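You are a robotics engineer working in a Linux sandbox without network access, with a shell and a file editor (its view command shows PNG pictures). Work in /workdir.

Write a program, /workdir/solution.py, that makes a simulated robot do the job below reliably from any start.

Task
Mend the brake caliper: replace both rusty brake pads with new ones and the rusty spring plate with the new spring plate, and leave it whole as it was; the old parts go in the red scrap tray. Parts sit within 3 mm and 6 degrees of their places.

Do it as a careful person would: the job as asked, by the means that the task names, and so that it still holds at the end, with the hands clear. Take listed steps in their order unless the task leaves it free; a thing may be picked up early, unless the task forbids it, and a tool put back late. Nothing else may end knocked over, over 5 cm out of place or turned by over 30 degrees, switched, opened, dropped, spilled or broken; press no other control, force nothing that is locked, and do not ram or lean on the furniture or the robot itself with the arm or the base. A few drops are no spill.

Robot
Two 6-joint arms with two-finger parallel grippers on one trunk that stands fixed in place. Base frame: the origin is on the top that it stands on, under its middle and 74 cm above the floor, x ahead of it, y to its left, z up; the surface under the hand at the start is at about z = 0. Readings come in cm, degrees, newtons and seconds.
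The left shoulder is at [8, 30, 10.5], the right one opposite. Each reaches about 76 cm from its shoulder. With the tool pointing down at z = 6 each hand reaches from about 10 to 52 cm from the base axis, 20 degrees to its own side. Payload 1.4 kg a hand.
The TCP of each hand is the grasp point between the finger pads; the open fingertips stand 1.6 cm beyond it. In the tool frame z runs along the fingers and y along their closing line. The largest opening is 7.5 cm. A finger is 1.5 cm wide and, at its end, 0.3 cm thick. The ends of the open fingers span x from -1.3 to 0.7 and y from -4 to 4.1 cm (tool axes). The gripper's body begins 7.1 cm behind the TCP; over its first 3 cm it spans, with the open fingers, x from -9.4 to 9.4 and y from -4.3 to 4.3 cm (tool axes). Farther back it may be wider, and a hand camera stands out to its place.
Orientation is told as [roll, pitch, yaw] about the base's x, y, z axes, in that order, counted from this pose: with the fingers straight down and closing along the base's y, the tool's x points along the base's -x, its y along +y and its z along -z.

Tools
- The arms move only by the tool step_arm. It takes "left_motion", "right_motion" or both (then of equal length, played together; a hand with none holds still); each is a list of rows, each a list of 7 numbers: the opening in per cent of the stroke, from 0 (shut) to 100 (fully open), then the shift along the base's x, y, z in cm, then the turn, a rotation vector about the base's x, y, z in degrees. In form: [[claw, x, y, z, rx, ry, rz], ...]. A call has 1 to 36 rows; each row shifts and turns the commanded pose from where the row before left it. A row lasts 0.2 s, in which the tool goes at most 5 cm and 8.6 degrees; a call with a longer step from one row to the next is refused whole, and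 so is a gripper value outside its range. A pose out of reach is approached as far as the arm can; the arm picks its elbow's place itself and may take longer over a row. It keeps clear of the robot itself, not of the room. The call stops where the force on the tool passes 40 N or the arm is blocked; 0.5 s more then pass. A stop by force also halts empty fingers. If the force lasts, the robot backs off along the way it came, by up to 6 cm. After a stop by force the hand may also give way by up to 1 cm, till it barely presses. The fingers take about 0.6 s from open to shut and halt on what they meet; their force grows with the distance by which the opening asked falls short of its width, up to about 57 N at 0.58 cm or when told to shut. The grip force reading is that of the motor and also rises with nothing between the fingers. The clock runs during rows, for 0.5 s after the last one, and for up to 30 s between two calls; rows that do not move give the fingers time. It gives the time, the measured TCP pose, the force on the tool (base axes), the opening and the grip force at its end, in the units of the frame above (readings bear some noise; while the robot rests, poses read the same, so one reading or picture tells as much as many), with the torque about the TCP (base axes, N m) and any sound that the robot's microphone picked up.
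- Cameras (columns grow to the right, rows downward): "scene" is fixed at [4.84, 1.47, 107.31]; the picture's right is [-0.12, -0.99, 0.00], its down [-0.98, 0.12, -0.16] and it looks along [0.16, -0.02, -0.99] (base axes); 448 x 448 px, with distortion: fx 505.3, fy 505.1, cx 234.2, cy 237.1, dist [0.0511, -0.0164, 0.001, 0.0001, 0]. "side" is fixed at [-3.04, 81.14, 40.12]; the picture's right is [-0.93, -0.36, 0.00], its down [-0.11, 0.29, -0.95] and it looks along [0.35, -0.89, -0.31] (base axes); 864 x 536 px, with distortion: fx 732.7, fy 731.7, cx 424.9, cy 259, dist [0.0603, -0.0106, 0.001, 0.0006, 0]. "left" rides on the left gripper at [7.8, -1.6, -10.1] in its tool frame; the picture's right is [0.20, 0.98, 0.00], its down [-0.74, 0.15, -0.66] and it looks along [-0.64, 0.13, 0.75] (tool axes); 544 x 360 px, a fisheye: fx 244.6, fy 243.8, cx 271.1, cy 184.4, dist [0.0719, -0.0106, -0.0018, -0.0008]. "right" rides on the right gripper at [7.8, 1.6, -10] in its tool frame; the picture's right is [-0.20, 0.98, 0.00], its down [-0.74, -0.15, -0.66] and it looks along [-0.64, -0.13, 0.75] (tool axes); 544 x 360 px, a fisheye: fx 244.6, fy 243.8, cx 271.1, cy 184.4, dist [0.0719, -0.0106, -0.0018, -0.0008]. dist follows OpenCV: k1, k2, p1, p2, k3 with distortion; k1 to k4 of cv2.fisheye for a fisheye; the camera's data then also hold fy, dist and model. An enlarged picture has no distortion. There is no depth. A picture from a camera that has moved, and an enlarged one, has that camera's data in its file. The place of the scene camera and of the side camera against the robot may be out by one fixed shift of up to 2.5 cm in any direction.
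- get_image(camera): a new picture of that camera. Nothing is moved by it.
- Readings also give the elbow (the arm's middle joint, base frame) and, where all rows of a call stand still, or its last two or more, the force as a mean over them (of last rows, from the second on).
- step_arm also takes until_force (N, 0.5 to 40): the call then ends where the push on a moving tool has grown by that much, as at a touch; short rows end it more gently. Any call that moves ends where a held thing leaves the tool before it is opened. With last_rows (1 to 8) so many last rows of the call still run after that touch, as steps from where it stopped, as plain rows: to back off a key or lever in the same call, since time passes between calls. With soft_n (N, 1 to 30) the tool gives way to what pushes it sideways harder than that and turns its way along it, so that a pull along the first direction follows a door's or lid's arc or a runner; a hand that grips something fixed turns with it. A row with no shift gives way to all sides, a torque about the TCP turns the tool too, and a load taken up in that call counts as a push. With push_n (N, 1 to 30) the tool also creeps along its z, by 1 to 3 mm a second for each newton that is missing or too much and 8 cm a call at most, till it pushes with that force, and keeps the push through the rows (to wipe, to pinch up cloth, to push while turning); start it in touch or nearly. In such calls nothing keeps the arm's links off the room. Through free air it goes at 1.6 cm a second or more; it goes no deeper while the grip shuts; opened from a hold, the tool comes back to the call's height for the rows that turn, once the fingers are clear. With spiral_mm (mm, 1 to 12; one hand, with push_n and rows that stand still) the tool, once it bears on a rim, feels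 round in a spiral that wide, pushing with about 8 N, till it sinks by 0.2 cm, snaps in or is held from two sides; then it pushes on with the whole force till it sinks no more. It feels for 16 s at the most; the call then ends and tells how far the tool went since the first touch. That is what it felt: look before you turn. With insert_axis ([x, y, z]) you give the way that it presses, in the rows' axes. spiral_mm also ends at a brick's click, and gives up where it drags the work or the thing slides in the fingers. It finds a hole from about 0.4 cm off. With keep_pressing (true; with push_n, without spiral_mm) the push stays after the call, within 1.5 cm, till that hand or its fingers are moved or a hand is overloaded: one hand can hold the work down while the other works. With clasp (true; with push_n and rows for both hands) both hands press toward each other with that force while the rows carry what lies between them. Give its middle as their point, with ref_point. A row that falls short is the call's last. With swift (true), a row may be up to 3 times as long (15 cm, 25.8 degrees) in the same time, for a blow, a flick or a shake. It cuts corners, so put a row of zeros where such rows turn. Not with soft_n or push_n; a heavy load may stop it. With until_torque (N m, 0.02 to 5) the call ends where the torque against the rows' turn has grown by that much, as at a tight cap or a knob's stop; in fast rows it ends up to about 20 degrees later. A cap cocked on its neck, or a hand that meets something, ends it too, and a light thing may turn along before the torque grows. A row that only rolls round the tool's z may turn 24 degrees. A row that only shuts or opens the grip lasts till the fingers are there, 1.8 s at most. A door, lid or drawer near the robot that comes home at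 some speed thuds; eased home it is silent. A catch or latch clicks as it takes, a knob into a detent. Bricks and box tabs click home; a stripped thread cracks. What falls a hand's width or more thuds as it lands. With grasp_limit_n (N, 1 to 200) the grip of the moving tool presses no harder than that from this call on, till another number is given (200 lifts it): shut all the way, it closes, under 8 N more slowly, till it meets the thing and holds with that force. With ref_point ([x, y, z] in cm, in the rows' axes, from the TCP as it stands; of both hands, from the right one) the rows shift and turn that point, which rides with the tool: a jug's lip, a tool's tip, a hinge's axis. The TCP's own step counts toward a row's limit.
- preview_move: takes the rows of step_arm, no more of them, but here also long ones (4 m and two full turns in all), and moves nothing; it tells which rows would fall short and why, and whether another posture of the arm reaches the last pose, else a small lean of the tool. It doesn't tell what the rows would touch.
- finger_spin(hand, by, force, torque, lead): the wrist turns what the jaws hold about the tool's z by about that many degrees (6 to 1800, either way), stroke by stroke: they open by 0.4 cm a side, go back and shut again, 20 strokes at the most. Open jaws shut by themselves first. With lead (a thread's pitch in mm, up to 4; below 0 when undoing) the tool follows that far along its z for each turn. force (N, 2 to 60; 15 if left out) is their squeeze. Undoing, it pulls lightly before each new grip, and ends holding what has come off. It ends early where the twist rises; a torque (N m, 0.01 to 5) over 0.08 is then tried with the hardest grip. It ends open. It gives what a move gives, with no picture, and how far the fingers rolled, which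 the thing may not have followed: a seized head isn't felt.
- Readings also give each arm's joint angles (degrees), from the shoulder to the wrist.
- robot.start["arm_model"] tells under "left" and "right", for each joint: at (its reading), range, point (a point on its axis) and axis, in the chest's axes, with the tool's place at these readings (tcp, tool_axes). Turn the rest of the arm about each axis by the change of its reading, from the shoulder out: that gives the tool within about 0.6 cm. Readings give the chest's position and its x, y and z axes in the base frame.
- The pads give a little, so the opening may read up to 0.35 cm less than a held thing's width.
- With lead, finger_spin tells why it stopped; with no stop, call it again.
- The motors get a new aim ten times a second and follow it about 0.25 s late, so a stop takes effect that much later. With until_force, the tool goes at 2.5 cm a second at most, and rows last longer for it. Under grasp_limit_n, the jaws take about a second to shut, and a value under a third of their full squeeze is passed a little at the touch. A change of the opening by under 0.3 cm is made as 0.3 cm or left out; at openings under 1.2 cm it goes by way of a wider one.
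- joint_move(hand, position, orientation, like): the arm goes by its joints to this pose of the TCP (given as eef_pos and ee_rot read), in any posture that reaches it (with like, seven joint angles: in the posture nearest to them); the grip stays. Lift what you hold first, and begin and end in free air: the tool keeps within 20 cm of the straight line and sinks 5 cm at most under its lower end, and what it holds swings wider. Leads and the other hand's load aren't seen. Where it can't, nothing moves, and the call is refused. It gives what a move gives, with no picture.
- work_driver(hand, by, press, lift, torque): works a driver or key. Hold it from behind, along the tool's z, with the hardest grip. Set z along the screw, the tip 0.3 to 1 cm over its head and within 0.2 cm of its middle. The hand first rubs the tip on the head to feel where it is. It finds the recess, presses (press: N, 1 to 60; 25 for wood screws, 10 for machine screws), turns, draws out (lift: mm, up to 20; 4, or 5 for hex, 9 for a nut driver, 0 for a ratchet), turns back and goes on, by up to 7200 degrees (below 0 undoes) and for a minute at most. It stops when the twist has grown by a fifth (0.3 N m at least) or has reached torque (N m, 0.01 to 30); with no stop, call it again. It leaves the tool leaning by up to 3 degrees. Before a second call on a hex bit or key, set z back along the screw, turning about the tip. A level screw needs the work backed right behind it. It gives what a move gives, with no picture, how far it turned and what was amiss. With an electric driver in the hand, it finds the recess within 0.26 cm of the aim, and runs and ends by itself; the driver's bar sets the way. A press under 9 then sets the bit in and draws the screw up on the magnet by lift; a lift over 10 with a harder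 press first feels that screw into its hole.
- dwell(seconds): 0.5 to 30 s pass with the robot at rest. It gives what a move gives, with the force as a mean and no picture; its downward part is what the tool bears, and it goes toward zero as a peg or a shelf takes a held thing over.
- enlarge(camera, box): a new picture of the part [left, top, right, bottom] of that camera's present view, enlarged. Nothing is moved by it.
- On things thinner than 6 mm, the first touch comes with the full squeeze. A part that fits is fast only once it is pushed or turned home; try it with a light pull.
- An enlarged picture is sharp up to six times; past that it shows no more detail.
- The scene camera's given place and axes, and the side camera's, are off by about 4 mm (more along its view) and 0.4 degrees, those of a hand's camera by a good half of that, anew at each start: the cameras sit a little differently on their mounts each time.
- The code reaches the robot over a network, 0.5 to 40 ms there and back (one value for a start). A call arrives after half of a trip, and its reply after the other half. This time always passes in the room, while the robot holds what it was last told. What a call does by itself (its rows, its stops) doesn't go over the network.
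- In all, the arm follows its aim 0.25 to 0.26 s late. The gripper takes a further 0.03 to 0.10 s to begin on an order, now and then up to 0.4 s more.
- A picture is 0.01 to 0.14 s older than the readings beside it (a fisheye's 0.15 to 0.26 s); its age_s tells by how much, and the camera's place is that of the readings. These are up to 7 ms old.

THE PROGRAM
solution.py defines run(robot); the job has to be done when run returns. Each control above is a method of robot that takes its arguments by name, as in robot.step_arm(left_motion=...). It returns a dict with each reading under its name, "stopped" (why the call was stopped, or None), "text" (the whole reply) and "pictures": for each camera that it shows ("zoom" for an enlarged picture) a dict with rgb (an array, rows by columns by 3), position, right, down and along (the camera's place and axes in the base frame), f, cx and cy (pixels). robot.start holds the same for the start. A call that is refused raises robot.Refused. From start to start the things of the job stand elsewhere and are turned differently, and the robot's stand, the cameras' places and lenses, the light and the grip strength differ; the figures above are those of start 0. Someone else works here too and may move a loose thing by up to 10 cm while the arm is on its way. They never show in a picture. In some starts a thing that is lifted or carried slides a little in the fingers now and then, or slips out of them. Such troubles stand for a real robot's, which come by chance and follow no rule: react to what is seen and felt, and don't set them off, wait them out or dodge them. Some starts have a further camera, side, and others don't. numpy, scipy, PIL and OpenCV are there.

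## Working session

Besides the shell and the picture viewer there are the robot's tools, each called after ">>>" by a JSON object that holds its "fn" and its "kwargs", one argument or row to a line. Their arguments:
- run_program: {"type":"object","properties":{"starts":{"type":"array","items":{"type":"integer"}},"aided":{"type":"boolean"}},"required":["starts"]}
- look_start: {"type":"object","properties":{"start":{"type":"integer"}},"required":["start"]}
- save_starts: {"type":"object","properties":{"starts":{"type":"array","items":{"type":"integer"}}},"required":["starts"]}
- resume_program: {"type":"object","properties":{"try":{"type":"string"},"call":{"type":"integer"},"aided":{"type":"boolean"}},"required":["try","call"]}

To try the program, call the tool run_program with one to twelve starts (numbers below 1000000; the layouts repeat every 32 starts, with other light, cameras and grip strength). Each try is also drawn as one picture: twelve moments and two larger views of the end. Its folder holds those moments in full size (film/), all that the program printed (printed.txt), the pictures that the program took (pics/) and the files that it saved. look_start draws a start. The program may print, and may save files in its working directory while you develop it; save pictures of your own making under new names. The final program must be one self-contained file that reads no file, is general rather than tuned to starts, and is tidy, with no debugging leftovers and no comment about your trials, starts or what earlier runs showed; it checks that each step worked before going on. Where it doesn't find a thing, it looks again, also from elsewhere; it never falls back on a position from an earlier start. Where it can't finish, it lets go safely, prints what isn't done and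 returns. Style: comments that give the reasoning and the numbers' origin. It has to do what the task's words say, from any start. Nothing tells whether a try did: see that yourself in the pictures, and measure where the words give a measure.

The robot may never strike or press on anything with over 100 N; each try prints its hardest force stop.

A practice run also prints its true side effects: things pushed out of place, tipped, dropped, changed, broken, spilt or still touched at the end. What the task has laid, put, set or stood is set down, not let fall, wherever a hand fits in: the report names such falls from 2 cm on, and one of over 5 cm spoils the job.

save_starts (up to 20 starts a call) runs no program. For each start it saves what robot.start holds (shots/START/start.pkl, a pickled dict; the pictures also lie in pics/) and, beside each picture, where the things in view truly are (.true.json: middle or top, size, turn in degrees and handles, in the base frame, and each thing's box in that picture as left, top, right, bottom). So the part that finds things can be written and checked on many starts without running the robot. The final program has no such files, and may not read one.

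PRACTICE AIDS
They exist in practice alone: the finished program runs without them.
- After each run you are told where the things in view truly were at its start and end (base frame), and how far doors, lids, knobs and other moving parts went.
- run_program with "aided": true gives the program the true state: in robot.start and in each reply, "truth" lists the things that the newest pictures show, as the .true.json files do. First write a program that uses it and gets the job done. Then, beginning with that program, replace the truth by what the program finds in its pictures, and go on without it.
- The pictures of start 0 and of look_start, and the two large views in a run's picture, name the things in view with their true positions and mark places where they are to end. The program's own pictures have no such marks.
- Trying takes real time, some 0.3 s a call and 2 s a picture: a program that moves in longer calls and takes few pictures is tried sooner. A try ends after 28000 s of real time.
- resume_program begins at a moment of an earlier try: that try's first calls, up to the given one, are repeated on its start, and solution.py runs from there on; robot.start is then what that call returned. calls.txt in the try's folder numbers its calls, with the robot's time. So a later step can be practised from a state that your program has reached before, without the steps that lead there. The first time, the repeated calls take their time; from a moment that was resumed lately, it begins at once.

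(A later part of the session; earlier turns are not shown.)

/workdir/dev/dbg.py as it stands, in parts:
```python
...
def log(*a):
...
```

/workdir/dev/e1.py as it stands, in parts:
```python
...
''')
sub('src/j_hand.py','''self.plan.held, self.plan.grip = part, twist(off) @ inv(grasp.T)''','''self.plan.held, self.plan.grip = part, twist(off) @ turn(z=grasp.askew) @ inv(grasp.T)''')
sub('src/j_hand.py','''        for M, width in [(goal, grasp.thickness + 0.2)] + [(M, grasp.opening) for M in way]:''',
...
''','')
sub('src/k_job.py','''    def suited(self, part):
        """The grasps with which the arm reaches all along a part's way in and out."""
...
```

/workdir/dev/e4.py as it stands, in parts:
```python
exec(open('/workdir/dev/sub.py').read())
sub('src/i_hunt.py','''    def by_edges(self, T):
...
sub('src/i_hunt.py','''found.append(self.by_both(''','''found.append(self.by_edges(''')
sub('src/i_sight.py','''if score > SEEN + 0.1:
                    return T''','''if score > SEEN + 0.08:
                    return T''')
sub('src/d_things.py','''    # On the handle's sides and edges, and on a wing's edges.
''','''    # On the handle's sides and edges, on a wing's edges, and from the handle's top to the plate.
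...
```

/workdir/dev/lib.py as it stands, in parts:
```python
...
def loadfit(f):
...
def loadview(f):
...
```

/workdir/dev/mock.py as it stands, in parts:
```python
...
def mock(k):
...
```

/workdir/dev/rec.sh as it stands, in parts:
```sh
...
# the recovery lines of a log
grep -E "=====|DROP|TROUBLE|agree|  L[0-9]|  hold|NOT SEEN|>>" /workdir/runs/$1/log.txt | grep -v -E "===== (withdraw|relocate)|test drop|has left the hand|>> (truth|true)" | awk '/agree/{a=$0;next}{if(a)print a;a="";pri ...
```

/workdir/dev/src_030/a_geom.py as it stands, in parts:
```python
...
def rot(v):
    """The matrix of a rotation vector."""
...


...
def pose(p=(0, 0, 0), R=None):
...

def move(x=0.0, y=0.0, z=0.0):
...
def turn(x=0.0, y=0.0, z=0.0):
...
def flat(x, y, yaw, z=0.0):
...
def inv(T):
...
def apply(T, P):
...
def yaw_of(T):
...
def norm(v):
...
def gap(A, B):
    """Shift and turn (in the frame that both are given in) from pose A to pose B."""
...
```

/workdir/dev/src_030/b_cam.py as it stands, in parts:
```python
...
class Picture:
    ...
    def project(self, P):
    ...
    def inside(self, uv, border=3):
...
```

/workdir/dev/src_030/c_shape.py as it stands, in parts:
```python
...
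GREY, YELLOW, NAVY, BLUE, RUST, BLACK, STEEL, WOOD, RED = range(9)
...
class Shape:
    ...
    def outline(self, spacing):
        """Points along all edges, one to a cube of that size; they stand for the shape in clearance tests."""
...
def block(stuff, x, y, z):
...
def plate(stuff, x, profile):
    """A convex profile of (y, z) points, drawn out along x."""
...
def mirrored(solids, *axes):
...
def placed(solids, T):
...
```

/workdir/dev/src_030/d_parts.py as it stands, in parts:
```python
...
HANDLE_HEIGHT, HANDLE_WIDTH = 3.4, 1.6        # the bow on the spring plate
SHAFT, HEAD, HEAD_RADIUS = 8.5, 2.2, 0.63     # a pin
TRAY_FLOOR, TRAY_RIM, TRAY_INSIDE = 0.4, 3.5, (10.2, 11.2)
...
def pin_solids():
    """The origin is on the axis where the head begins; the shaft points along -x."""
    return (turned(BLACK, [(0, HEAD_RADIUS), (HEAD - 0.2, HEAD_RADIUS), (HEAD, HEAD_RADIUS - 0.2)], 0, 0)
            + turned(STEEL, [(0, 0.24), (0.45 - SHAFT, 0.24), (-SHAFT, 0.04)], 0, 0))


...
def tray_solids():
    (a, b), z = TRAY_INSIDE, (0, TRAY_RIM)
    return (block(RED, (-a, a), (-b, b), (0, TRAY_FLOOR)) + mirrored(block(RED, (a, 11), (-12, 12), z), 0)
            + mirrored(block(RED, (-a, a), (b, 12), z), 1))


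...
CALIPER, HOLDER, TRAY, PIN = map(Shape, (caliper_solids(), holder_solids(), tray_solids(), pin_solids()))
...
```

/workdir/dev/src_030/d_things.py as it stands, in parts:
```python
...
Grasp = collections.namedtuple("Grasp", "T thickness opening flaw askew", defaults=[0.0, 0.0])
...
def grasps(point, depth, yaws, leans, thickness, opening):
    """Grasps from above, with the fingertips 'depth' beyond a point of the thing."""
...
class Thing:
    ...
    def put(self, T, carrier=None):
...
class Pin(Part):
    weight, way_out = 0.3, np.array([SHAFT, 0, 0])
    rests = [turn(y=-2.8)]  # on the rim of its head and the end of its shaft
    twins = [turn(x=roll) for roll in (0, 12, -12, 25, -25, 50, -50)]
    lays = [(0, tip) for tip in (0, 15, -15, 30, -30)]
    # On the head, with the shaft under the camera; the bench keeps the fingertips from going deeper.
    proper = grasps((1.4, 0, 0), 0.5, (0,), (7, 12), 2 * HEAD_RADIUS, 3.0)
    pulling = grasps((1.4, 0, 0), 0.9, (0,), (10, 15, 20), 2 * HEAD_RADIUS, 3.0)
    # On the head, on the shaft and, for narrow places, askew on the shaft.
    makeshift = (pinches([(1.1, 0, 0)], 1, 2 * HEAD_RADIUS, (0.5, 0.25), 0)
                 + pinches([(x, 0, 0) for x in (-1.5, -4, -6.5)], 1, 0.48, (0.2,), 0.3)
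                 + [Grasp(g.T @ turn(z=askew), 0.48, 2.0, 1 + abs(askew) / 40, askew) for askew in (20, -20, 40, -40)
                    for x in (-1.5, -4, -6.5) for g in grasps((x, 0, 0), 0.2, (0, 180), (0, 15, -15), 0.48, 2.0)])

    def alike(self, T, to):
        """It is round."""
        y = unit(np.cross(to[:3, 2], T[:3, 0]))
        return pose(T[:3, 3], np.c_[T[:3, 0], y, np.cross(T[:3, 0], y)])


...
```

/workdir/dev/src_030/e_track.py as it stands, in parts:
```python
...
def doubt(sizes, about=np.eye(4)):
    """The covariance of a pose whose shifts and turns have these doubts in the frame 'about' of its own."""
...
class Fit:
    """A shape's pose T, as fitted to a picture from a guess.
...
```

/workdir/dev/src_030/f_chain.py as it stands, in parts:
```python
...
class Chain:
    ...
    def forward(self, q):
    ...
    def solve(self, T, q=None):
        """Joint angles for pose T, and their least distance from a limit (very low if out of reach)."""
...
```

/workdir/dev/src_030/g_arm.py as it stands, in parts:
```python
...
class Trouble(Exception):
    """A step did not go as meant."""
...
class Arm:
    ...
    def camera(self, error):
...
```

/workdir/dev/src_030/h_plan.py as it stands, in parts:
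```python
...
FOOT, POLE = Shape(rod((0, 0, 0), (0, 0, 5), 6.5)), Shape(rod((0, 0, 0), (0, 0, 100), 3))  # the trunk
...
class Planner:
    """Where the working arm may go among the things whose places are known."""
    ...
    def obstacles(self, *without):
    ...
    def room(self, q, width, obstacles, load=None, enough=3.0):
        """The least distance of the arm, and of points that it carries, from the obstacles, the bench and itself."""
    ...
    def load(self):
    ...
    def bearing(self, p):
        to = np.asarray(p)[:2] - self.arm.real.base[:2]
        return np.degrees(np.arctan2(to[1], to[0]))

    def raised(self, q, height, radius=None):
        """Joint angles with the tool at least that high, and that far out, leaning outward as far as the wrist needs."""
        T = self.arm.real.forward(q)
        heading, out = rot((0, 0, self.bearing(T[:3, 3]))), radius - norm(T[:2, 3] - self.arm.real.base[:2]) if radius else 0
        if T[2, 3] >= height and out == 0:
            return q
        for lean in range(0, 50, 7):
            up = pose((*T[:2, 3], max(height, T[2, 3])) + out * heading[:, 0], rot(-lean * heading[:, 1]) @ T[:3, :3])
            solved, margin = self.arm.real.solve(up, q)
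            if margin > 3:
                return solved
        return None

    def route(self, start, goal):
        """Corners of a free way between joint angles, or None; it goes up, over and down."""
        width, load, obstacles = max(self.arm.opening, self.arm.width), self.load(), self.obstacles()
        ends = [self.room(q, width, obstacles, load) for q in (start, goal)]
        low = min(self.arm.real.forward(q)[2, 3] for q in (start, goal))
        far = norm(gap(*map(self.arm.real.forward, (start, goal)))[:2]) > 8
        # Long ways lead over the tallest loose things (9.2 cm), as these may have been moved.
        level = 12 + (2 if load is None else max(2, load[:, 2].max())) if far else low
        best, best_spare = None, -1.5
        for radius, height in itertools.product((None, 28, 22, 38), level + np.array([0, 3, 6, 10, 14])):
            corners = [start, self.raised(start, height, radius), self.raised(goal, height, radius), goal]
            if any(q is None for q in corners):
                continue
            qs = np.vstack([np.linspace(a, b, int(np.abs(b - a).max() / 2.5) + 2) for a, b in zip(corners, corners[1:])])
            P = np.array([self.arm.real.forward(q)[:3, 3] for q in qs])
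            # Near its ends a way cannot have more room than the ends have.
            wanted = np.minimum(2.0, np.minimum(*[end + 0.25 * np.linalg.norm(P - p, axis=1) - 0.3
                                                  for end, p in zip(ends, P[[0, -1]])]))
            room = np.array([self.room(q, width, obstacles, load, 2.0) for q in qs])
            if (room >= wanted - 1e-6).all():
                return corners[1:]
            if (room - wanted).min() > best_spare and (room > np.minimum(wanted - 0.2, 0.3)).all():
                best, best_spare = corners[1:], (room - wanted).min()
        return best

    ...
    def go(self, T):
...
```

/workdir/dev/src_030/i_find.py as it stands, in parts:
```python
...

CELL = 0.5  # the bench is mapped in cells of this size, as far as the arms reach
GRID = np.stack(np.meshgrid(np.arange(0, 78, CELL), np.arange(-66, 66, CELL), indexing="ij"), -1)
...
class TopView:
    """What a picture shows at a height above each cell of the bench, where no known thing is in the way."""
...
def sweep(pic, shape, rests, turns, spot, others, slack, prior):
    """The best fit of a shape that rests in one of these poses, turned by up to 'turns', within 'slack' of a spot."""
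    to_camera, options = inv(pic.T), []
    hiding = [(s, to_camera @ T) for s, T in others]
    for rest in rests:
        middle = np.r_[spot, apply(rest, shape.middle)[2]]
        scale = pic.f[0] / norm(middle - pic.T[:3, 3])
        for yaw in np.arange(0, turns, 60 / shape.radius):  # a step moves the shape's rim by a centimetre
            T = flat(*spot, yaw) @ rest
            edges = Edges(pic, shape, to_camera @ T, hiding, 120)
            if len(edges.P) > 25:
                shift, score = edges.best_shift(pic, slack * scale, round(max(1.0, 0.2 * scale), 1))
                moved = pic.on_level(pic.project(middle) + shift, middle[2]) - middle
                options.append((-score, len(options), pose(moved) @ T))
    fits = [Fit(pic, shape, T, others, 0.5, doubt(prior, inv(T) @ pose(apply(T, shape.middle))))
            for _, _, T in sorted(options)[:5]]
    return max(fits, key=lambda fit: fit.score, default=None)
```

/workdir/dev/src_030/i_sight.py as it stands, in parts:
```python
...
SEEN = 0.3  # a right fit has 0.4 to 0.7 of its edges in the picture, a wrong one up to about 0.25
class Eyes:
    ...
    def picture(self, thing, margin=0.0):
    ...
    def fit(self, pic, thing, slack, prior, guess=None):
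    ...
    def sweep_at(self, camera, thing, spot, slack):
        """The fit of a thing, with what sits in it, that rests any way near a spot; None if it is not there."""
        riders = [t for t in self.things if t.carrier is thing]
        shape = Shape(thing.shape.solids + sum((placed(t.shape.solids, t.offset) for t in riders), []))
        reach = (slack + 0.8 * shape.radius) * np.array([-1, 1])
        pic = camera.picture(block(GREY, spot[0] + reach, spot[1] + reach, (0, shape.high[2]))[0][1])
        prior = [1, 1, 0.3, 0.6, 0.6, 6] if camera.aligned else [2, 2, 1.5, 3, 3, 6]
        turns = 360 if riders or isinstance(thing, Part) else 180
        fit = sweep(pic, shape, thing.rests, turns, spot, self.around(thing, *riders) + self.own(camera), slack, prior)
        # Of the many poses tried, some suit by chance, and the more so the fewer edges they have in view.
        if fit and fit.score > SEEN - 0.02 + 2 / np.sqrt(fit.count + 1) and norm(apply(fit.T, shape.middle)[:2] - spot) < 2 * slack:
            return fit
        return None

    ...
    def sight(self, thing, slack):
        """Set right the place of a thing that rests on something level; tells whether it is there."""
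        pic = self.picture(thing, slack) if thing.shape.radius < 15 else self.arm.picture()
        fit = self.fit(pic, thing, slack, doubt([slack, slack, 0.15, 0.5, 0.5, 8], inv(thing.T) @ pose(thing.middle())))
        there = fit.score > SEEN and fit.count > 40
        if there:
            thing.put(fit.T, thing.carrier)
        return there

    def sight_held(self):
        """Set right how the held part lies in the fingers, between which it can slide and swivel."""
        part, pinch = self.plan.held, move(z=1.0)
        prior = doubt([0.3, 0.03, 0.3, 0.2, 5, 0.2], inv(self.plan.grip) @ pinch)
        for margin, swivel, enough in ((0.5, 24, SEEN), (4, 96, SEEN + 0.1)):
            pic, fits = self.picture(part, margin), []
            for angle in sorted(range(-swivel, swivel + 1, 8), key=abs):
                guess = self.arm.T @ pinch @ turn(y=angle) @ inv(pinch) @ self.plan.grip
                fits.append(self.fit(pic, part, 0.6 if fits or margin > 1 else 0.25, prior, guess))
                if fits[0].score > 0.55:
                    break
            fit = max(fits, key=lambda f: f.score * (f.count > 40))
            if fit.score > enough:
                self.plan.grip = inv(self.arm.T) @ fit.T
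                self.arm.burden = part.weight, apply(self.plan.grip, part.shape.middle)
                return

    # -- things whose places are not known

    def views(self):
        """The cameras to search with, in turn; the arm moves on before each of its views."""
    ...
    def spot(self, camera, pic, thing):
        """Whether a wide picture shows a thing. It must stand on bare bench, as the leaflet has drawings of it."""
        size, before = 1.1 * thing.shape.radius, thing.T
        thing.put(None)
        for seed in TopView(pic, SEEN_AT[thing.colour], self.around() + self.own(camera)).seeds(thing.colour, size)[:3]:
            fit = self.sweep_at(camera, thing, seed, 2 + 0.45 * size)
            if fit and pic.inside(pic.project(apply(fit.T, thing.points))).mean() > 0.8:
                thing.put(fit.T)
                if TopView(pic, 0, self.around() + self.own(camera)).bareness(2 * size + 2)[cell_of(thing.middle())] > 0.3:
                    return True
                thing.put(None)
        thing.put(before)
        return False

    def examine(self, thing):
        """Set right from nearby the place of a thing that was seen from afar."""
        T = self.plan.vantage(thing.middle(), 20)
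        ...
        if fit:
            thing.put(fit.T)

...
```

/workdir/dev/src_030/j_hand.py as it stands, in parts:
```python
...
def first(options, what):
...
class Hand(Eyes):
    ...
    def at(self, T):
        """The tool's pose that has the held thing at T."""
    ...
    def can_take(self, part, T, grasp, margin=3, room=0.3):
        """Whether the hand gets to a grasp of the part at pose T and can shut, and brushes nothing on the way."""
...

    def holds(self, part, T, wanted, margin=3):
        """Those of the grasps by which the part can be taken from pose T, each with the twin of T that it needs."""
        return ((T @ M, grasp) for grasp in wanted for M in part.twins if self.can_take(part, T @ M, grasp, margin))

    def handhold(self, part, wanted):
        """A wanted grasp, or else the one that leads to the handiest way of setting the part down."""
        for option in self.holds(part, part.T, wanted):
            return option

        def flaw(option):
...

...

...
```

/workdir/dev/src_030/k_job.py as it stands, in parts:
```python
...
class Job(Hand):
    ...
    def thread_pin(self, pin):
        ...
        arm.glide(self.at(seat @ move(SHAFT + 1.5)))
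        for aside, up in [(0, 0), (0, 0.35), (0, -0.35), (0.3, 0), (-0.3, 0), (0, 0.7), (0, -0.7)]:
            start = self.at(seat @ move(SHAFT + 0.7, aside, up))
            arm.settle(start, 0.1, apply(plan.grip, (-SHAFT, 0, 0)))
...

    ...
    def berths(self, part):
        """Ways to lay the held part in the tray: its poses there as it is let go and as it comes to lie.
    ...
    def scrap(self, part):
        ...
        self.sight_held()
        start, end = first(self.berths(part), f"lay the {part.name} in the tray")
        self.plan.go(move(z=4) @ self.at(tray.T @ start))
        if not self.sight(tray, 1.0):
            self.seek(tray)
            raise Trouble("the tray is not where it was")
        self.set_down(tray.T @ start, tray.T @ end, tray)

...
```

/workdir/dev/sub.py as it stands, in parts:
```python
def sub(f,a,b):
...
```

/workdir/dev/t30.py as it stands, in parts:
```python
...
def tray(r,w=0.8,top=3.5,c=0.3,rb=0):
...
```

```bash
cd /workdir; cat > /tmp/e.py <<'E'
exec(open('/workdir/dev/sub.py').read())
sub('src/d_parts.py','''    (a, b), z = TRAY_INSIDE, (0, TRAY_RIM)
    return (block(RED, (-a, a), (-b, b), (0, TRAY_FLOOR)) + mirrored(block(RED, (a, 11), (-12, 12), z), 0)
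            + mirrored(block(RED, (-a, a), (b, 12), z), 1))
''','''    """Its walls are 0.8 cm thick and rounded at the top."""
    (a, b), arc = TRAY_INSIDE, np.radians(np.arange(0, 91, 22.5))
    half = [(0.4, 0), *zip(0.1 + 0.3 * np.cos(arc), TRAY_RIM - 0.3 + 0.3 * np.sin(arc))]

    def walls(along, out):
        profile = [(out + 0.4 + side * y, z) for side in (1, -1) for y, z in half]
        return mirrored(plate(RED, (-along - 0.5, along + 0.5), profile), 1)

    return block(RED, (-a, a), (-b, b), (0, TRAY_FLOOR)) + walls(a, b) + placed(walls(b, a), turn(z=90))
''')
sub('src/d_parts.py','[(0, 0.24), (0.45 - SHAFT, 0.24), (-SHAFT, 0.04)]','[(0, SHAFT_RADIUS), (0.45 - SHAFT, SHAFT_RADIUS), (-SHAFT, 0.04)]')
sub('src/d_parts.py','SHAFT, HEAD, HEAD_RADIUS = 8.5, 2.2, 0.63     # a pin','SHAFT, SHAFT_RADIUS = 8.5, 0.25               # a pin\nHEAD, HEAD_RADIUS = 2.2, 0.63')
sub('src/d_things.py','1, 0.48, (0.2,), 0.3)','1, 2 * SHAFT_RADIUS, (0.2,), 0.3)')
sub('src/d_things.py','''                 + [Grasp(g.T @ turn(z=askew), 0.48, 2.0, 1 + abs(askew) / 40, askew) for askew in (20, -20, 40, -40)
                    for x in (-1.5, -4, -6.5) for g in grasps((x, 0, 0), 0.2, (0, 180), (0, 15, -15), 0.48, 2.0)])''',
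'''                 + [g._replace(T=g.T @ turn(z=askew), flaw=1 + abs(askew) / 40, askew=askew)
                    for askew in (20, -20, 40, -40) for x in (-1.5, -4, -6.5)
                    for g in grasps((x, 0, 0), 0.2, (0, 180), (0, 15, -15), 2 * SHAFT_RADIUS, 2.0)])''')
sub('src/i_find.py','''    fits = [Fit(pic, shape, T, others, 0.5, doubt(prior, inv(T) @ pose(apply(T, shape.middle))))
            for _, _, T in sorted(options)[:5]]
    return max(fits, key=lambda fit: fit.score, default=None)
''','''
    def best_of(poses, reach):
        fits = [Fit(pic, shape, T, others, reach, doubt(prior, inv(T) @ pose(apply(T, shape.middle)))) for T in poses]
        return max(fits, key=lambda fit: fit.score, default=None)

    best = best_of([T for _, _, T in sorted(options)[:5]], 0.5)
    # From nearby, a large thing changes its outline as it shifts, so its fit may have ended beside it.
    if best and shape.radius > 10 and 0.15 < best.score < 0.5:
        around = best_of([flat(0, 0, yaw) @ move(1.3) @ turn(z=-yaw) @ best.T for yaw in range(0, 360, 60)], 1.0)
        best = max(best, around, key=lambda fit: fit.score)
    return best
''')
sub('src/i_sight.py','''            if fit.score > enough:
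                self.plan.grip = inv(self.arm.T) @ fit.T
                self.arm.burden = part.weight, apply(self.plan.grip, part.shape.middle)
                return
''','''            if fit.score > enough:
                change = gap(self.arm.T @ pinch, fit.T @ inv(self.plan.grip) @ pinch)
                # A pin swivels toward the camera, where glints make a fit err by up to 0.4 cm and 5 degrees.
                if part.shape is not PIN or norm(change[:3]) > 0.45 or norm(change[3:]) > 6:
                    self.plan.grip = inv(self.arm.T) @ fit.T
                    self.arm.burden = part.weight, apply(self.plan.grip, part.shape.middle)
                return
''')
sub('src/i_sight.py','''        """Set right from nearby the place of a thing that was seen from afar."""''','''        """Set right from nearby the place of a thing that is roughly known; tells whether it is there."""''')
sub('src/i_sight.py','''        if fit:
            thing.put(fit.T)

    def seek''','''        if fit:
            thing.put(fit.T)
        return bool(fit)

    def seek''')
sub('src/k_job.py','''        start, end = first(self.berths(part), f"lay the {part.name} in the tray")
        self.plan.go(move(z=4) @ self.at(tray.T @ start))
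        if not self.sight(tray, 1.0):
            self.seek(tray)
            raise Trouble("the tray is not where it was")
''','''        for sure in (False, True):
            start, end = first(self.berths(part), f"lay the {part.name} in the tray")
            self.plan.go(move(z=4) @ self.at(tray.T @ start))
            if self.sight(tray, 1.0) or sure:
                break
            if not self.examine(tray):  # it may only be that too little of it showed
                self.seek(tray)
''')
sub('src/k_job.py','''        for aside, up in [(0, 0), (0, 0.35), (0, -0.35), (0.3, 0), (-0.3, 0), (0, 0.7), (0, -0.7)]:
            start = self.at(seat @ move(SHAFT + 0.7, aside, up))''','''        # The tip finds the hole from 0.3 cm off. Its height is the least sure, and it sinks a little as it goes.
        for aside, up in [(0, 0), (0, 1), (0, -1), (0, 2), (0, -2), (1, 0), (-1, 0), (0, 3), (0, -3)]:
            start = self.at(seat @ move(SHAFT + 0.7, 0.35 * aside, 0.1 + 0.45 * up))''')
sub('src/h_plan.py','''        low = min(self.arm.real.forward(q)[2, 3] for q in (start, goal))
        far = norm(gap(*map(self.arm.real.forward, (start, goal)))[:2]) > 8
        # Long ways lead over the tallest loose things (9.2 cm), as these may have been moved.
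        level = 12 + (2 if load is None else max(2, load[:, 2].max())) if far else low
        best, best_spare = None, -1.5
        for radius, height in itertools.product((None, 28, 22, 38), level + np.array([0, 3, 6, 10, 14])):''',
'''        a, b = (self.arm.real.forward(q)[:3, 3] for q in (start, goal))
        # Long ways lead over the tallest loose things (9.2 cm), as these may have been moved.
        level = 12 + (2 if load is None else max(2, load[:, 2].max())) if norm((b - a)[:2]) > 8 else min(a[2], b[2])
        # Tall things, such as the leaflet, stand beyond the work; so the arm draws in for a wide swing.
        wide = abs(self.bearing(a) - self.bearing(b)) > 35 and max(self.outreach(a), self.outreach(b)) > 40
        best, best_spare = None, -1.5
        for radius, height in itertools.product((None, 28, 22, 38)[wide:], level + np.array([0, 3, 6, 10, 14])):''')
sub('src/h_plan.py','''            qs = np.vstack([np.linspace(a, b, int(np.abs(b - a).max() / 2.5) + 2) for a, b in zip(corners, corners[1:])])''',
'''            qs = np.vstack([np.linspace(p, q, int(np.abs(q - p).max() / 2.5) + 2)
                            for p, q in zip(corners, corners[1:])])''')
sub('src/h_plan.py','''        return np.degrees(np.arctan2(to[1], to[0]))

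''','''        return float(np.degrees(np.arctan2(to[1], to[0])))

    def outreach(self, p):
        return norm(p[:2] - self.arm.real.base[:2])

''')
sub('src/h_plan.py','''        """Joint angles with the tool at least that high, and that far out, leaning outward as far as the wrist needs."""''','''        """Joint angles with the tool at least that high, and that far out, leaning outward if the wrist needs it."""''')
sub('src/h_plan.py','''        heading, out = rot((0, 0, self.bearing(T[:3, 3]))), radius - norm(T[:2, 3] - self.arm.real.base[:2]) if radius else 0''','''        heading, out = rot((0, 0, self.bearing(T[:3, 3]))), radius - self.outreach(T[:3, 3]) if radius else 0''')
sub('src/j_hand.py','''    def holds(self, part, T, wanted, margin=3):
        """Those of the grasps by which the part can be taken from pose T, each with the twin of T that it needs."""
        return ((T @ M, grasp) for grasp in wanted for M in part.twins if self.can_take(part, T @ M, grasp, margin))
''','''    def holds(self, part, T, wanted, margin=3, room=0.3):
        """Those of the grasps by which the part can be taken from pose T, each with the twin of T that it needs."""
        return ((T @ M, g) for g in wanted for M in part.twins if self.can_take(part, T @ M, g, margin, room))
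''')
sub('src/j_hand.py','''        for option in self.holds(part, part.T, wanted):
            return option
''','''        for option in itertools.chain(self.holds(part, part.T, wanted, room=1.5), self.holds(part, part.T, wanted)):
            return option
''')
E
python3 /tmp/e.py; cat > dev/t36.py <<'E'
exec(open('/workdir/dev/lib.py').read())
R='runs/030_start183/'
for n in sys.argv[1:]:
    d=loadfit(R+f'f{n}_TRAY.pkl'); t=time.time()
    f=sweep(d['pic'],TRAY,[np.eye(4)],180,d['spot'],d['others'],d['slack'],d['prior'])
    print(n,d['spot'],'%.2f'%f.score,f.count,'need %.2f'%(SEEN-.02+2/np.sqrt(f.count+1)),f.T[:3,3],round(yaw_of(f.T)),'%.0fs'%(time.time()-t))
E
python3 dev/t36.py 019 027 051 053 054 066 067 069 070 071 073 078 083 087 089 145
```

```text
019 [ 37.  -33.5] 0.55 263 need 0.40 [ 36.11 -25.95  -0.22] 89 5s
027 [ 35.55 -26.59] 0.50 595 need 0.36 [ 37.89 -25.68  -0.78] 1 1s
051 [ 67. -57.] 0.34 255 need 0.40 [ 82.8  -72.11   0.25] 30 5s
053 [ 30.5 -27. ] 0.55 86 need 0.49 [ 35.18 -23.69   0.01] 92 2s
054 [ 34.68 -22.74] 0.61 509 need 0.37 [ 35.16 -24.52   0.26] 91 1s
066 [ 30.5 -27.5] 0.52 83 need 0.50 [ 34.96 -23.76   0.02] 94 1s
067 [72.5 38. ] 0.21 222 need 0.41 [67.47 28.82 -0.01] 97 6s
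069 [ 41. -22.] 0.11 391 need 0.38 [ 37.23 -24.46  -0.23] 7 6s
070 [ 72.5 -14.5] 0.12 261 need 0.40 [ 89.66 -15.14   0.01] 179 6s
071 [ 72.5 -52.5] 0.24 224 need 0.41 [ 69.75 -43.38  -0.1 ] 1 2s
073 [ 37.  -23.5] 0.62 263 need 0.40 [ 35.57 -24.82  -0.27] 90 2s
078 [ 31.5 -11. ] 0.00 0 need 2.28 [ 43.87 -32.99   0.  ] 96 0s
083 [ 42.5 -20. ] 0.63 282 need 0.40 [ 35.69 -24.88  -0.47] 90 4s
087 [ 36.5 -23.5] 0.63 364 need 0.38 [ 35.06 -24.17   0.11] 91 5s
089 [ 61.5 -58. ] 0.12 375 need 0.38 [ 68.74 -52.71  -0.16] 88 6s
145 [ 42.5 -20. ] 0.62 288 need 0.40 [ 35.67 -24.93  -0.46] 91 4s
```

```bash
cd /workdir; cat > /tmp/e.py <<'E'
exec(open('/workdir/dev/sub.py').read())
sub('src/i_find.py','''    # From nearby, a large thing changes its outline as it shifts, so its fit may have ended beside it.
    if best and shape.radius > 10 and 0.15 < best.score < 0.5:
        around = best_of([flat(0, 0, yaw) @ move(1.3) @ turn(z=-yaw) @ best.T for yaw in range(0, 360, 60)], 1.0)
        best = max(best, around, key=lambda fit: fit.score)
''','''    # The tray is nearly square and changes its outline as it shifts, so its fit may have ended across or beside it.
    if best and shape.radius > LARGE and best.score > 0.2:
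        shifts = itertools.product((-1.3, 0, 1.3), (-1.3, 0, 1.3), (0, 90))
        around = best_of([flat(*np.r_[best.T[:2, 3], yaw_of(best.T)] + shift) for shift in shifts], 1.0)
        best = max(best, around, key=lambda fit: fit.score)
''')
sub('src/i_find.py','''CELL = 0.5 ''','''LARGE = 15  # a thing of this radius does not go into an enlarged picture from the hand
CELL = 0.5 ''')
sub('src/i_sight.py','''self.picture(thing, slack) if thing.shape.radius < 15 else''','''self.picture(thing, slack) if thing.shape.radius < LARGE else''')
sub('src/i_sight.py','''        pic = camera.picture(block(GREY, spot[0] + reach, spot[1] + reach, (0, shape.high[2]))[0][1])
''','''        box = block(GREY, spot[0] + reach, spot[1] + reach, (0, shape.high[2]))[0][1]
        pic = camera.picture(None if camera is self.arm and shape.radius > LARGE else box)
''')
E
python3 /tmp/e.py; python3 dev/t36.py 019 027 051 053 054 066 067 069 071 073 083 087 145; cat > dev/t37.py <<'E'
exec(open('/workdir/dev/lib.py').read())
import re
# wide hand views that show the tray: sweep from its seeds
for R in sorted(glob.glob('runs/030_*'))[:12]:
    L=open(R+'/log.txt').read(); S=L.split('===== seek tray pad')[1].split('=====')[0]
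    tray=eval(re.search(r"\('tray', (\[.*?\], -?\d+)\)",S)[1]); out=[]
    for n in re.findall(r'(f\d+_view)',S):
        pic,known=loadview(f'{R}/{n}.pkl')
        if pic.model!='fisheye': continue
        known=[k for k in known if k[0] is not TRAY]; T=flat(*tray[0][:2],tray[1])
        share=pic.inside(pic.project(apply(T,TRAY.outline(.7)))).mean()
        if share<.8: continue
        seeds=[p for p in TopView(pic,2,known).seeds(RED,18)[:3] if norm(p-T[:2,3])<16]
        if not seeds: out.append(n[:4]+' noseed'); continue
        f=sweep(pic,TRAY,[np.eye(4)],180,seeds[0],known,10,[1,1,.3,.6,.6,6])
        out.append('%s %.2f/%.2f d%.1f y%d'%(n[:4],f.score,SEEN-.02+2/np.sqrt(f.count+1),norm(f.T[:2,3]-T[:2,3]),(yaw_of(f.T)-tray[1]+45)%180-45))
    print(R[5:],tray,out,flush=True)
E
python3 dev/t37.py
```

```text
019 [ 37.  -33.5] 0.63 221 need 0.41 [ 35.51 -24.42   0.01] 177 6s
027 [ 35.55 -26.59] 0.62 575 need 0.36 [ 35.33 -24.31   0.41] 91 2s
051 [ 67. -57.] 0.34 279 need 0.40 [ 83.66 -71.82   0.36] 121 5s
053 [ 30.5 -27. ] 0.59 89 need 0.49 [ 34.4  -24.33  -0.15] 92 2s
054 [ 34.68 -22.74] 0.62 511 need 0.37 [ 35.14 -24.49   0.29] 91 2s
066 [ 30.5 -27.5] 0.65 78 need 0.51 [ 36.4  -24.21  -0.16] 94 2s
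067 [72.5 38. ] 0.17 252 need 0.41 [68.02 30.37 -0.05] 100 5s
069 [ 41. -22.] 0.11 391 need 0.38 [ 37.23 -24.46  -0.23] 7 6s
071 [ 72.5 -52.5] 0.24 225 need 0.41 [ 69.1  -43.55   0.11] 1 2s
073 [ 37.  -23.5] 0.64 258 need 0.40 [ 35.64 -24.99  -0.39] 90 3s
083 [ 42.5 -20. ] 0.65 280 need 0.40 [ 35.75 -25.02  -0.56] 91 5s
087 [ 36.5 -23.5] 0.65 361 need 0.39 [ 35.08 -24.2    0.08] 91 6s
145 [ 42.5 -20. ] 0.64 286 need 0.40 [ 35.7  -25.    -0.51] 91 5s
030_start167 ([34.9, -25.1, 0.1], 89) ['f020 0.68/0.50 d0.1 y0', 'f022 0.71/0.42 d0.6 y1', 'f023 0.67/0.53 d0.7 y1']
030_start171 ([35.0, -24.6, 0.3], 90) ['f023 0.65/0.49 d0.5 y1', 'f032 0.69/0.41 d0.5 y0', 'f034 0.66/0.52 d1.1 y91']
030_start173 ([65.3, -41.4, 0.4], 135) ['f021 0.66/0.40 d0.4 y0', 'f022 noseed', 'f023 0.61/0.41 d0.4 y1', 'f025 0.72/0.44 d0.6 y0']
030_start176 ([57.8, -42.6, 0.2], 135) ['f026 0.61/0.40 d0.3 y0', 'f030 noseed', 'f034 0.73/0.41 d0.2 y0', 'f042 0.69/0.42 d0.6 y0']
030_start178 ([34.9, -24.6, 0.3], 91) ['f024 0.64/0.49 d0.3 y0', 'f029 0.73/0.42 d0.1 y0', 'f030 0.69/0.52 d0.4 y0']
030_start179 ([35.2, -24.8, 0.3], 90) ['f021 0.67/0.49 d0.5 y0', 'f023 0.72/0.41 d0.4 y0', 'f024 0.68/0.54 d1.4 y92']
030_start181 ([34.7, -24.3, 0.3], 91) ['f021 0.61/0.50 d1.3 y0', 'f023 0.73/0.42 d0.2 y0', 'f024 0.71/0.54 d1.1 y88']
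030_start183 ([35.5, -26.6, -0.3], 89) ['f022 0.67/0.51 d3.2 y2', 'f024 0.72/0.42 d2.2 y2', 'f025 0.71/0.52 d2.5 y1']
030_start185 ([62.9, -41.6, 0.1], 135) ['f021 0.64/0.40 d0.6 y0', 'f022 noseed', 'f023 0.64/0.41 d0.2 y0', 'f025 0.70/0.43 d0.2 y0']
030_start186 ([35.0, -25.9, -0.3], 91) ['f024 0.64/0.48 d2.1 y0', 'f026 0.69/0.41 d1.4 y0', 'f027 0.66/0.53 d1.5 y0']
030_start189 ([36.0, -24.6, 0.0], 90) ['f021 0.62/0.50 d1.2 y1', 'f024 0.67/0.41 d0.4 y0', 'f025 0.72/0.53 d1.0 y90']
030_start191 ([35.5, -24.5, 0.3], 90) ['f021 0.70/0.51 d0.9 y0', 'f023 0.68/0.42 d0.4 y0', 'f024 0.65/0.53 d0.5 y0']
```

```bash
cd /workdir; (python3 dev/mock.py $(seq 0 15) > /tmp/m1 2>&1 & python3 dev/mock.py $(seq 16 31) > /tmp/m2 2>&1; wait); cat /tmp/m1 /tmp/m2 | cut -c1-330
```

```text
0 12s 269 1237 ['pin[33, 47]', 'pin[20, 54]', '[-8, -6]', '[9, 6]', '[9, -6]', 'regrasp new spring plate']
1 9s 253 1118 ['pin[16, 0]', 'pin[39, 50]', '[-8, -6]', '[9, 6]', '[9, -6]']
2 9s 254 1117 ['pin[29, 53]', 'pin[16, 0]', '[-8, -6]', '[9, 6]', '[9, -6]']
3 8s 268 1124 ['pin[33, -43]', 'pin[23, -54]', '[-8, -6]', '[10, 5]', '[10, -6]', 'regrasp new pad']
4 6s 251 1071 ['pin[29, -50]', 'pin[19, 6]', '[-8, -6]', '[10, 5]', '[10, -6]']
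5 10s 254 1177 ['pin[33, 43]', 'pin[23, 54]', '[-8, -6]', '[9, 6]', '[9, -6]']
6 9s 252 1106 ['pin[30, 47]', 'pin[16, 0]', '[-8, -6]', '[9, 6]', '[9, -6]']
7 10s 254 1184 ['pin[39, 50]', 'pin[26, 53]', '[-8, -6]', '[9, 6]', '[9, -6]']
8 8s 251 1062 ['pin[33, -43]', 'pin[23, -54]', '[-8, -6]', '[10, 5]', '[10, -6]', 'begin near leaflet 2.7']
9 7s 252 1070 ['pin[33, -43]', 'pin[23, -54]', '[-8, -6]', '[10, 5]', '[10, -6]', 'begin near leaflet 0.0']
10 10s 255 1176 ['pin[26, 50]', 'pin[33, 37]', '[-8, -6]', '[9, 6]', '[9, -6]']
11 9s 253 1111 ['pin[20, 54]', 'pin[16, 0]', '[-8, -6]', '[9, 6]', '[9, -6]']
12 6s 251 1046 ['pin[33, -43]', 'pin[23, -54]', '[-8, -6]', '[10, 5]', '[10, -6]']
13 7s 251 1038 ['pin[33, -43]', 'pin[23, -54]', '[-8, -6]', '[10, 5]', '[10, -6]', 'begin near caliper cle 2.9']
14 10s 254 1201 ['pin[33, 50]', 'pin[20, 54]', '[-8, -6]', '[9, 6]', '[9, -6]']
15 11s 269 1255 ['pin[33, 50]', 'pin[20, 54]', '[-8, -6]', '[9, 6]', '[9, -6]', 'regrasp new spring plate']
16 9s 260 1105 ['pin[29, -50]', 'pin[20, -54]', '[-8, -6]', '[10, 5]', '[10, -6]']
17 7s 252 1069 ['pin[33, -43]', 'pin[23, -54]', '[-8, -6]', '[10, 5]', '[10, -6]', 'begin near leaflet -1.5']
18 9s 254 1129 ['pin[26, 53]', 'pin[16, 0]', '[-8, -6]', '[9, 6]', '[9, -6]']
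19 11s 254 1187 ['pin[39, 50]', 'pin[23, 54]', '[-8, -6]', '[9, 6]', '[9, -6]']
20 9s 252 1127 ['pin[33, -40]', 'pin[29, -53]', '[-5, -9]', '[4, 10]', '[2, 1]']
21 10s 254 1174 ['pin[33, 43]', 'pin[23, 54]', '[-8, -6]', '[9, 6]', '[9, -6]']
22 11s 269 1239 ['pin[39, 46]', 'pin[23, 54]', '[-8, -6]', '[9, 6]', '[9, -6]', 'regrasp new spring plate']
23 10s 256 1206 ['pin[23, 54]', 'pin[35, 53]', '[-8, -6]', '[9, 6]', '[9, -6]']
24 10s 255 1241 ['pin[33, 47]', 'pin[20, 54]', '[-8, -6]', '[9, 6]', '[9, -6]']
25 9s 227 1003 ['pin[33, -43]', 'pin[23, -54]', '[-8, -6]', '[10, 5]', '[10, -6]', 'fit_spring:no free way was found @fit_spring:133,fetch:59,pick:122', 'begin near leaflet -1.1']
26 9s 254 1120 ['pin[23, 54]', 'pin[16, 0]', '[-8, -6]', '[9, 6]', '[9, -6]']
27 11s 255 1223 ['pin[33, 47]', 'pin[20, 54]', '[-8, -6]', '[9, 6]', '[9, -6]']
28 9s 253 1130 ['pin[20, 54]', 'pin[16, 0]', '[-8, -6]', '[9, 6]', '[9, -6]']
29 10s 255 1216 ['pin[30, 44]', 'pin[23, 54]', '[-8, -6]', '[9, 6]', '[9, -6]']
30 10s 254 1211 ['pin[33, 43]', 'pin[23, 54]', '[-8, -6]', '[9, 6]', '[9, -6]']
31 9s 254 1166 ['pin[33, 40]', 'pin[29, 53]', '[-8, -6]', '[9, 6]', '[9, -6]']
```

```bash
cd /workdir; cat > dev/t38.py <<'E'
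__name__='x'
exec(open('/workdir/dev/mock.py').read())
_go=Planner.go
def go(s,T):
    try: _go(s,T)
    except Trouble:
        q,m=s.arm.real.solve(T); obs=s.obstacles(); w=max(s.arm.opening,s.arm.width)
        print(T,s.arm.q,q,m,[s.room(x,w,obs,s.load()) for x in(s.arm.q,q)],file=sys.stderr)
        for h in (8,10,12,14,17,20,24,28):
          for rad in (None,28,38):
            r=s.raised(q,h,rad)
            if r is not None: print(h,rad,r,[round(s.room(x,w,obs,s.load()),1) for x in np.linspace(q,r,6)],[round(s.room(x,w,[(POLE,np.eye(4))],s.load()),1) for x in np.linspace(q,r,6)],file=sys.stderr)
        raise
Planner.go=go
mock(25)
E
python3 dev/t38.py 2>&1 | sed 's/np.float64//g' | cut -c1-200
```

```text
[[ 0.92  0.07 -0.37  9.3 ]
 [ 0.06 -1.   -0.03 11.74]
 [-0.37  0.   -0.93  7.88]
 [ 0.    0.    0.    1.  ]] [ 14.81   2.54  95.26  64.73  80.1  -28.67] [  82.57   36.26   66.28   82.03   68.46 -102.3 ] 5.970786037958192 [(1.7391429509612744), (1.8707301991530194)]
8 None [  82.57   36.27   66.01   82.29   68.46 -102.3 ] [(1.9), (1.9), (1.9), (1.9), (1.9), (1.9)] [(1.9), (1.9), (1.9), (1.9), (1.9), (1.9)]
8 28 [  81.17    4.82  108.92   71.39   68.58 -103.81] [(1.9), (1.4), (-0.1), (-0.4), (-0.9), (-1.4)] [(1.9), (1.4), (-0.1), (-0.4), (-0.9), (-1.4)]
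8 38 [  82.28   26.58   80.98   77.13   68.49 -102.61] [(1.9), (2.1), (2.3), (1.6), (0.8), (0.4)] [(1.9), (2.1), (2.3), (1.6), (0.8), (0.4)]
10 None [  82.42   28.62   73.56   75.46   68.11 -102.47] [(1.9), (2.0), (2.2), (2.4), (2.5), (2.5)] [(1.9), (2.0), (2.2), (2.4), (2.5), (2.5)]
10 28 [  81.17    4.24  104.96   75.92   68.58 -103.81] [(1.9), (1.3), (-0.1), (-0.5), (-0.9), (-1.4)] [(1.9), (1.3), (-0.1), (-0.5), (-0.9), (-1.4)]
10 38 [  82.28   26.45   76.62   81.61   68.49 -102.61] [(1.9), (2.1), (2.3), (1.5), (0.8), (0.4)] [(1.9), (2.1), (2.3), (1.5), (0.8), (0.4)]
12 None [  82.42   28.97   68.48   80.18   68.11 -102.47] [(1.9), (2.0), (2.2), (2.4), (2.5), (2.6)] [(1.9), (2.0), (2.2), (2.4), (2.5), (2.6)]
12 28 [  81.17    3.98  100.69   80.45   68.58 -103.81] [(1.9), (1.3), (-0.1), (-0.5), (-0.9), (-1.4)] [(1.9), (1.3), (-0.1), (-0.5), (-0.9), (-1.4)]
12 38 [  82.1    19.49   82.04   76.24   68.09 -102.82] [(1.9), (2.2), (2.0), (1.0), (0.4), (-0.1)] [(1.9), (2.2), (2.0), (1.0), (0.4), (-0.1)]
14 None [  82.26   21.95   75.1    73.66   67.71 -102.6 ] [(1.9), (2.2), (2.5), (2.3), (2.1), (1.9)] [(1.9), (2.2), (2.5), (2.3), (2.1), (1.9)]
14 28 [  81.17    4.09   96.03   85.     68.58 -103.81] [(1.9), (1.3), (-0.1), (-0.5), (-0.9), (-1.4)] [(1.9), (1.3), (-0.1), (-0.5), (-0.9), (-1.4)]
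14 38 [  82.1    19.87   76.97   80.93   68.09 -102.82] [(1.9), (2.2), (2.0), (1.1), (0.4), (-0.1)] [(1.9), (2.2), (2.0), (1.1), (0.4), (-0.1)]
17 None [  82.26   23.36   66.18   81.17   67.71 -102.6 ] [(1.9), (2.2), (2.5), (2.4), (2.1), (1.9)] [(1.9), (2.2), (2.5), (2.4), (2.1), (1.9)]
17 28 [  80.83   -1.56   95.09   84.76   68.05 -104.19] [(1.9), (1.2), (-0.2), (-0.6), (-1.2), (-1.6)] [(1.9), (1.2), (-0.2), (-0.6), (-1.2), (-1.6)]
17 38 [  81.9    13.82   78.96   78.07   67.65 -102.99] [(1.9), (2.4), (1.8), (0.7), (0.2), (-0.4)] [(1.9), (2.4), (1.8), (0.7), (0.2), (-0.4)]
20 None [  82.08   17.54   68.99   77.22   67.28 -102.69] [(1.9), (2.3), (2.5), (2.2), (1.8), (1.3)] [(1.9), (2.3), (2.5), (2.2), (1.8), (1.3)]
20 28 [  80.44   -6.51   93.63   84.33   67.43 -104.55] [(1.9), (1.2), (-0.2), (-0.7), (-1.0), (-1.6)] [(1.9), (1.2), (-0.2), (-0.7), (-1.0), (-1.6)]
20 38 [  81.68    8.36   80.39   75.16   67.17 -103.11] [(1.9), (2.5), (1.6), (0.6), (-0.1), (-0.4)] [(1.9), (2.5), (1.6), (0.6), (-0.1), (-0.4)]
24 None [  81.9    13.26   67.6    75.92   66.82 -102.73] [(1.9), (2.4), (2.2), (2.3), (1.6), (0.7)] [(1.9), (2.4), (2.2), (2.3), (1.6), (0.7)]
24 28 [  79.47  -16.44   96.23   77.96   65.88 -105.17] [(1.9), (1.2), (-0.2), (-0.6), (-1.2), (-1.1)] [(1.9), (1.2), (-0.2), (-0.6), (-1.2), (-1.1)]
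24 38 [  81.44    4.26   78.11   74.58   66.64 -103.18] [(1.9), (2.6), (1.6), (0.6), (-0.2), (-0.7)] [(1.9), (2.6), (1.6), (0.6), (-0.2), (-0.7)]
28 None [  81.7     9.88   65.36   74.54   66.33 -102.7 ] [(1.9), (2.5), (2.1), (2.2), (1.4), (0.5)] [(1.9), (2.5), (2.1), (2.2), (1.4), (0.5)]
28 28 [  78.9   -18.86   91.22   78.52   64.95 -105.37] [(1.9), (1.3), (-0.2), (-0.5), (-1.4), (-0.1)] [(1.9), (1.3), (-0.2), (-0.5), (-1.4), (-0.1)]
28 38 [  81.19    1.06   75.14   73.78   66.08 -103.18] [(1.9), (2.7), (1.8), (0.6), (-0.2), (-0.6)] [(1.9), (2.7), (1.8), (0.6), (-0.2), (-0.6)]
25 9s 227 1003 ['pin[33, -43]', 'pin[23, -54]', '[-8, -6]', '[10, 5]', '[10, -6]', 'fit_spring:no free way was found @fit_spring:133,fetch:59,pick:122', 'begin near leaflet -1.1']
```

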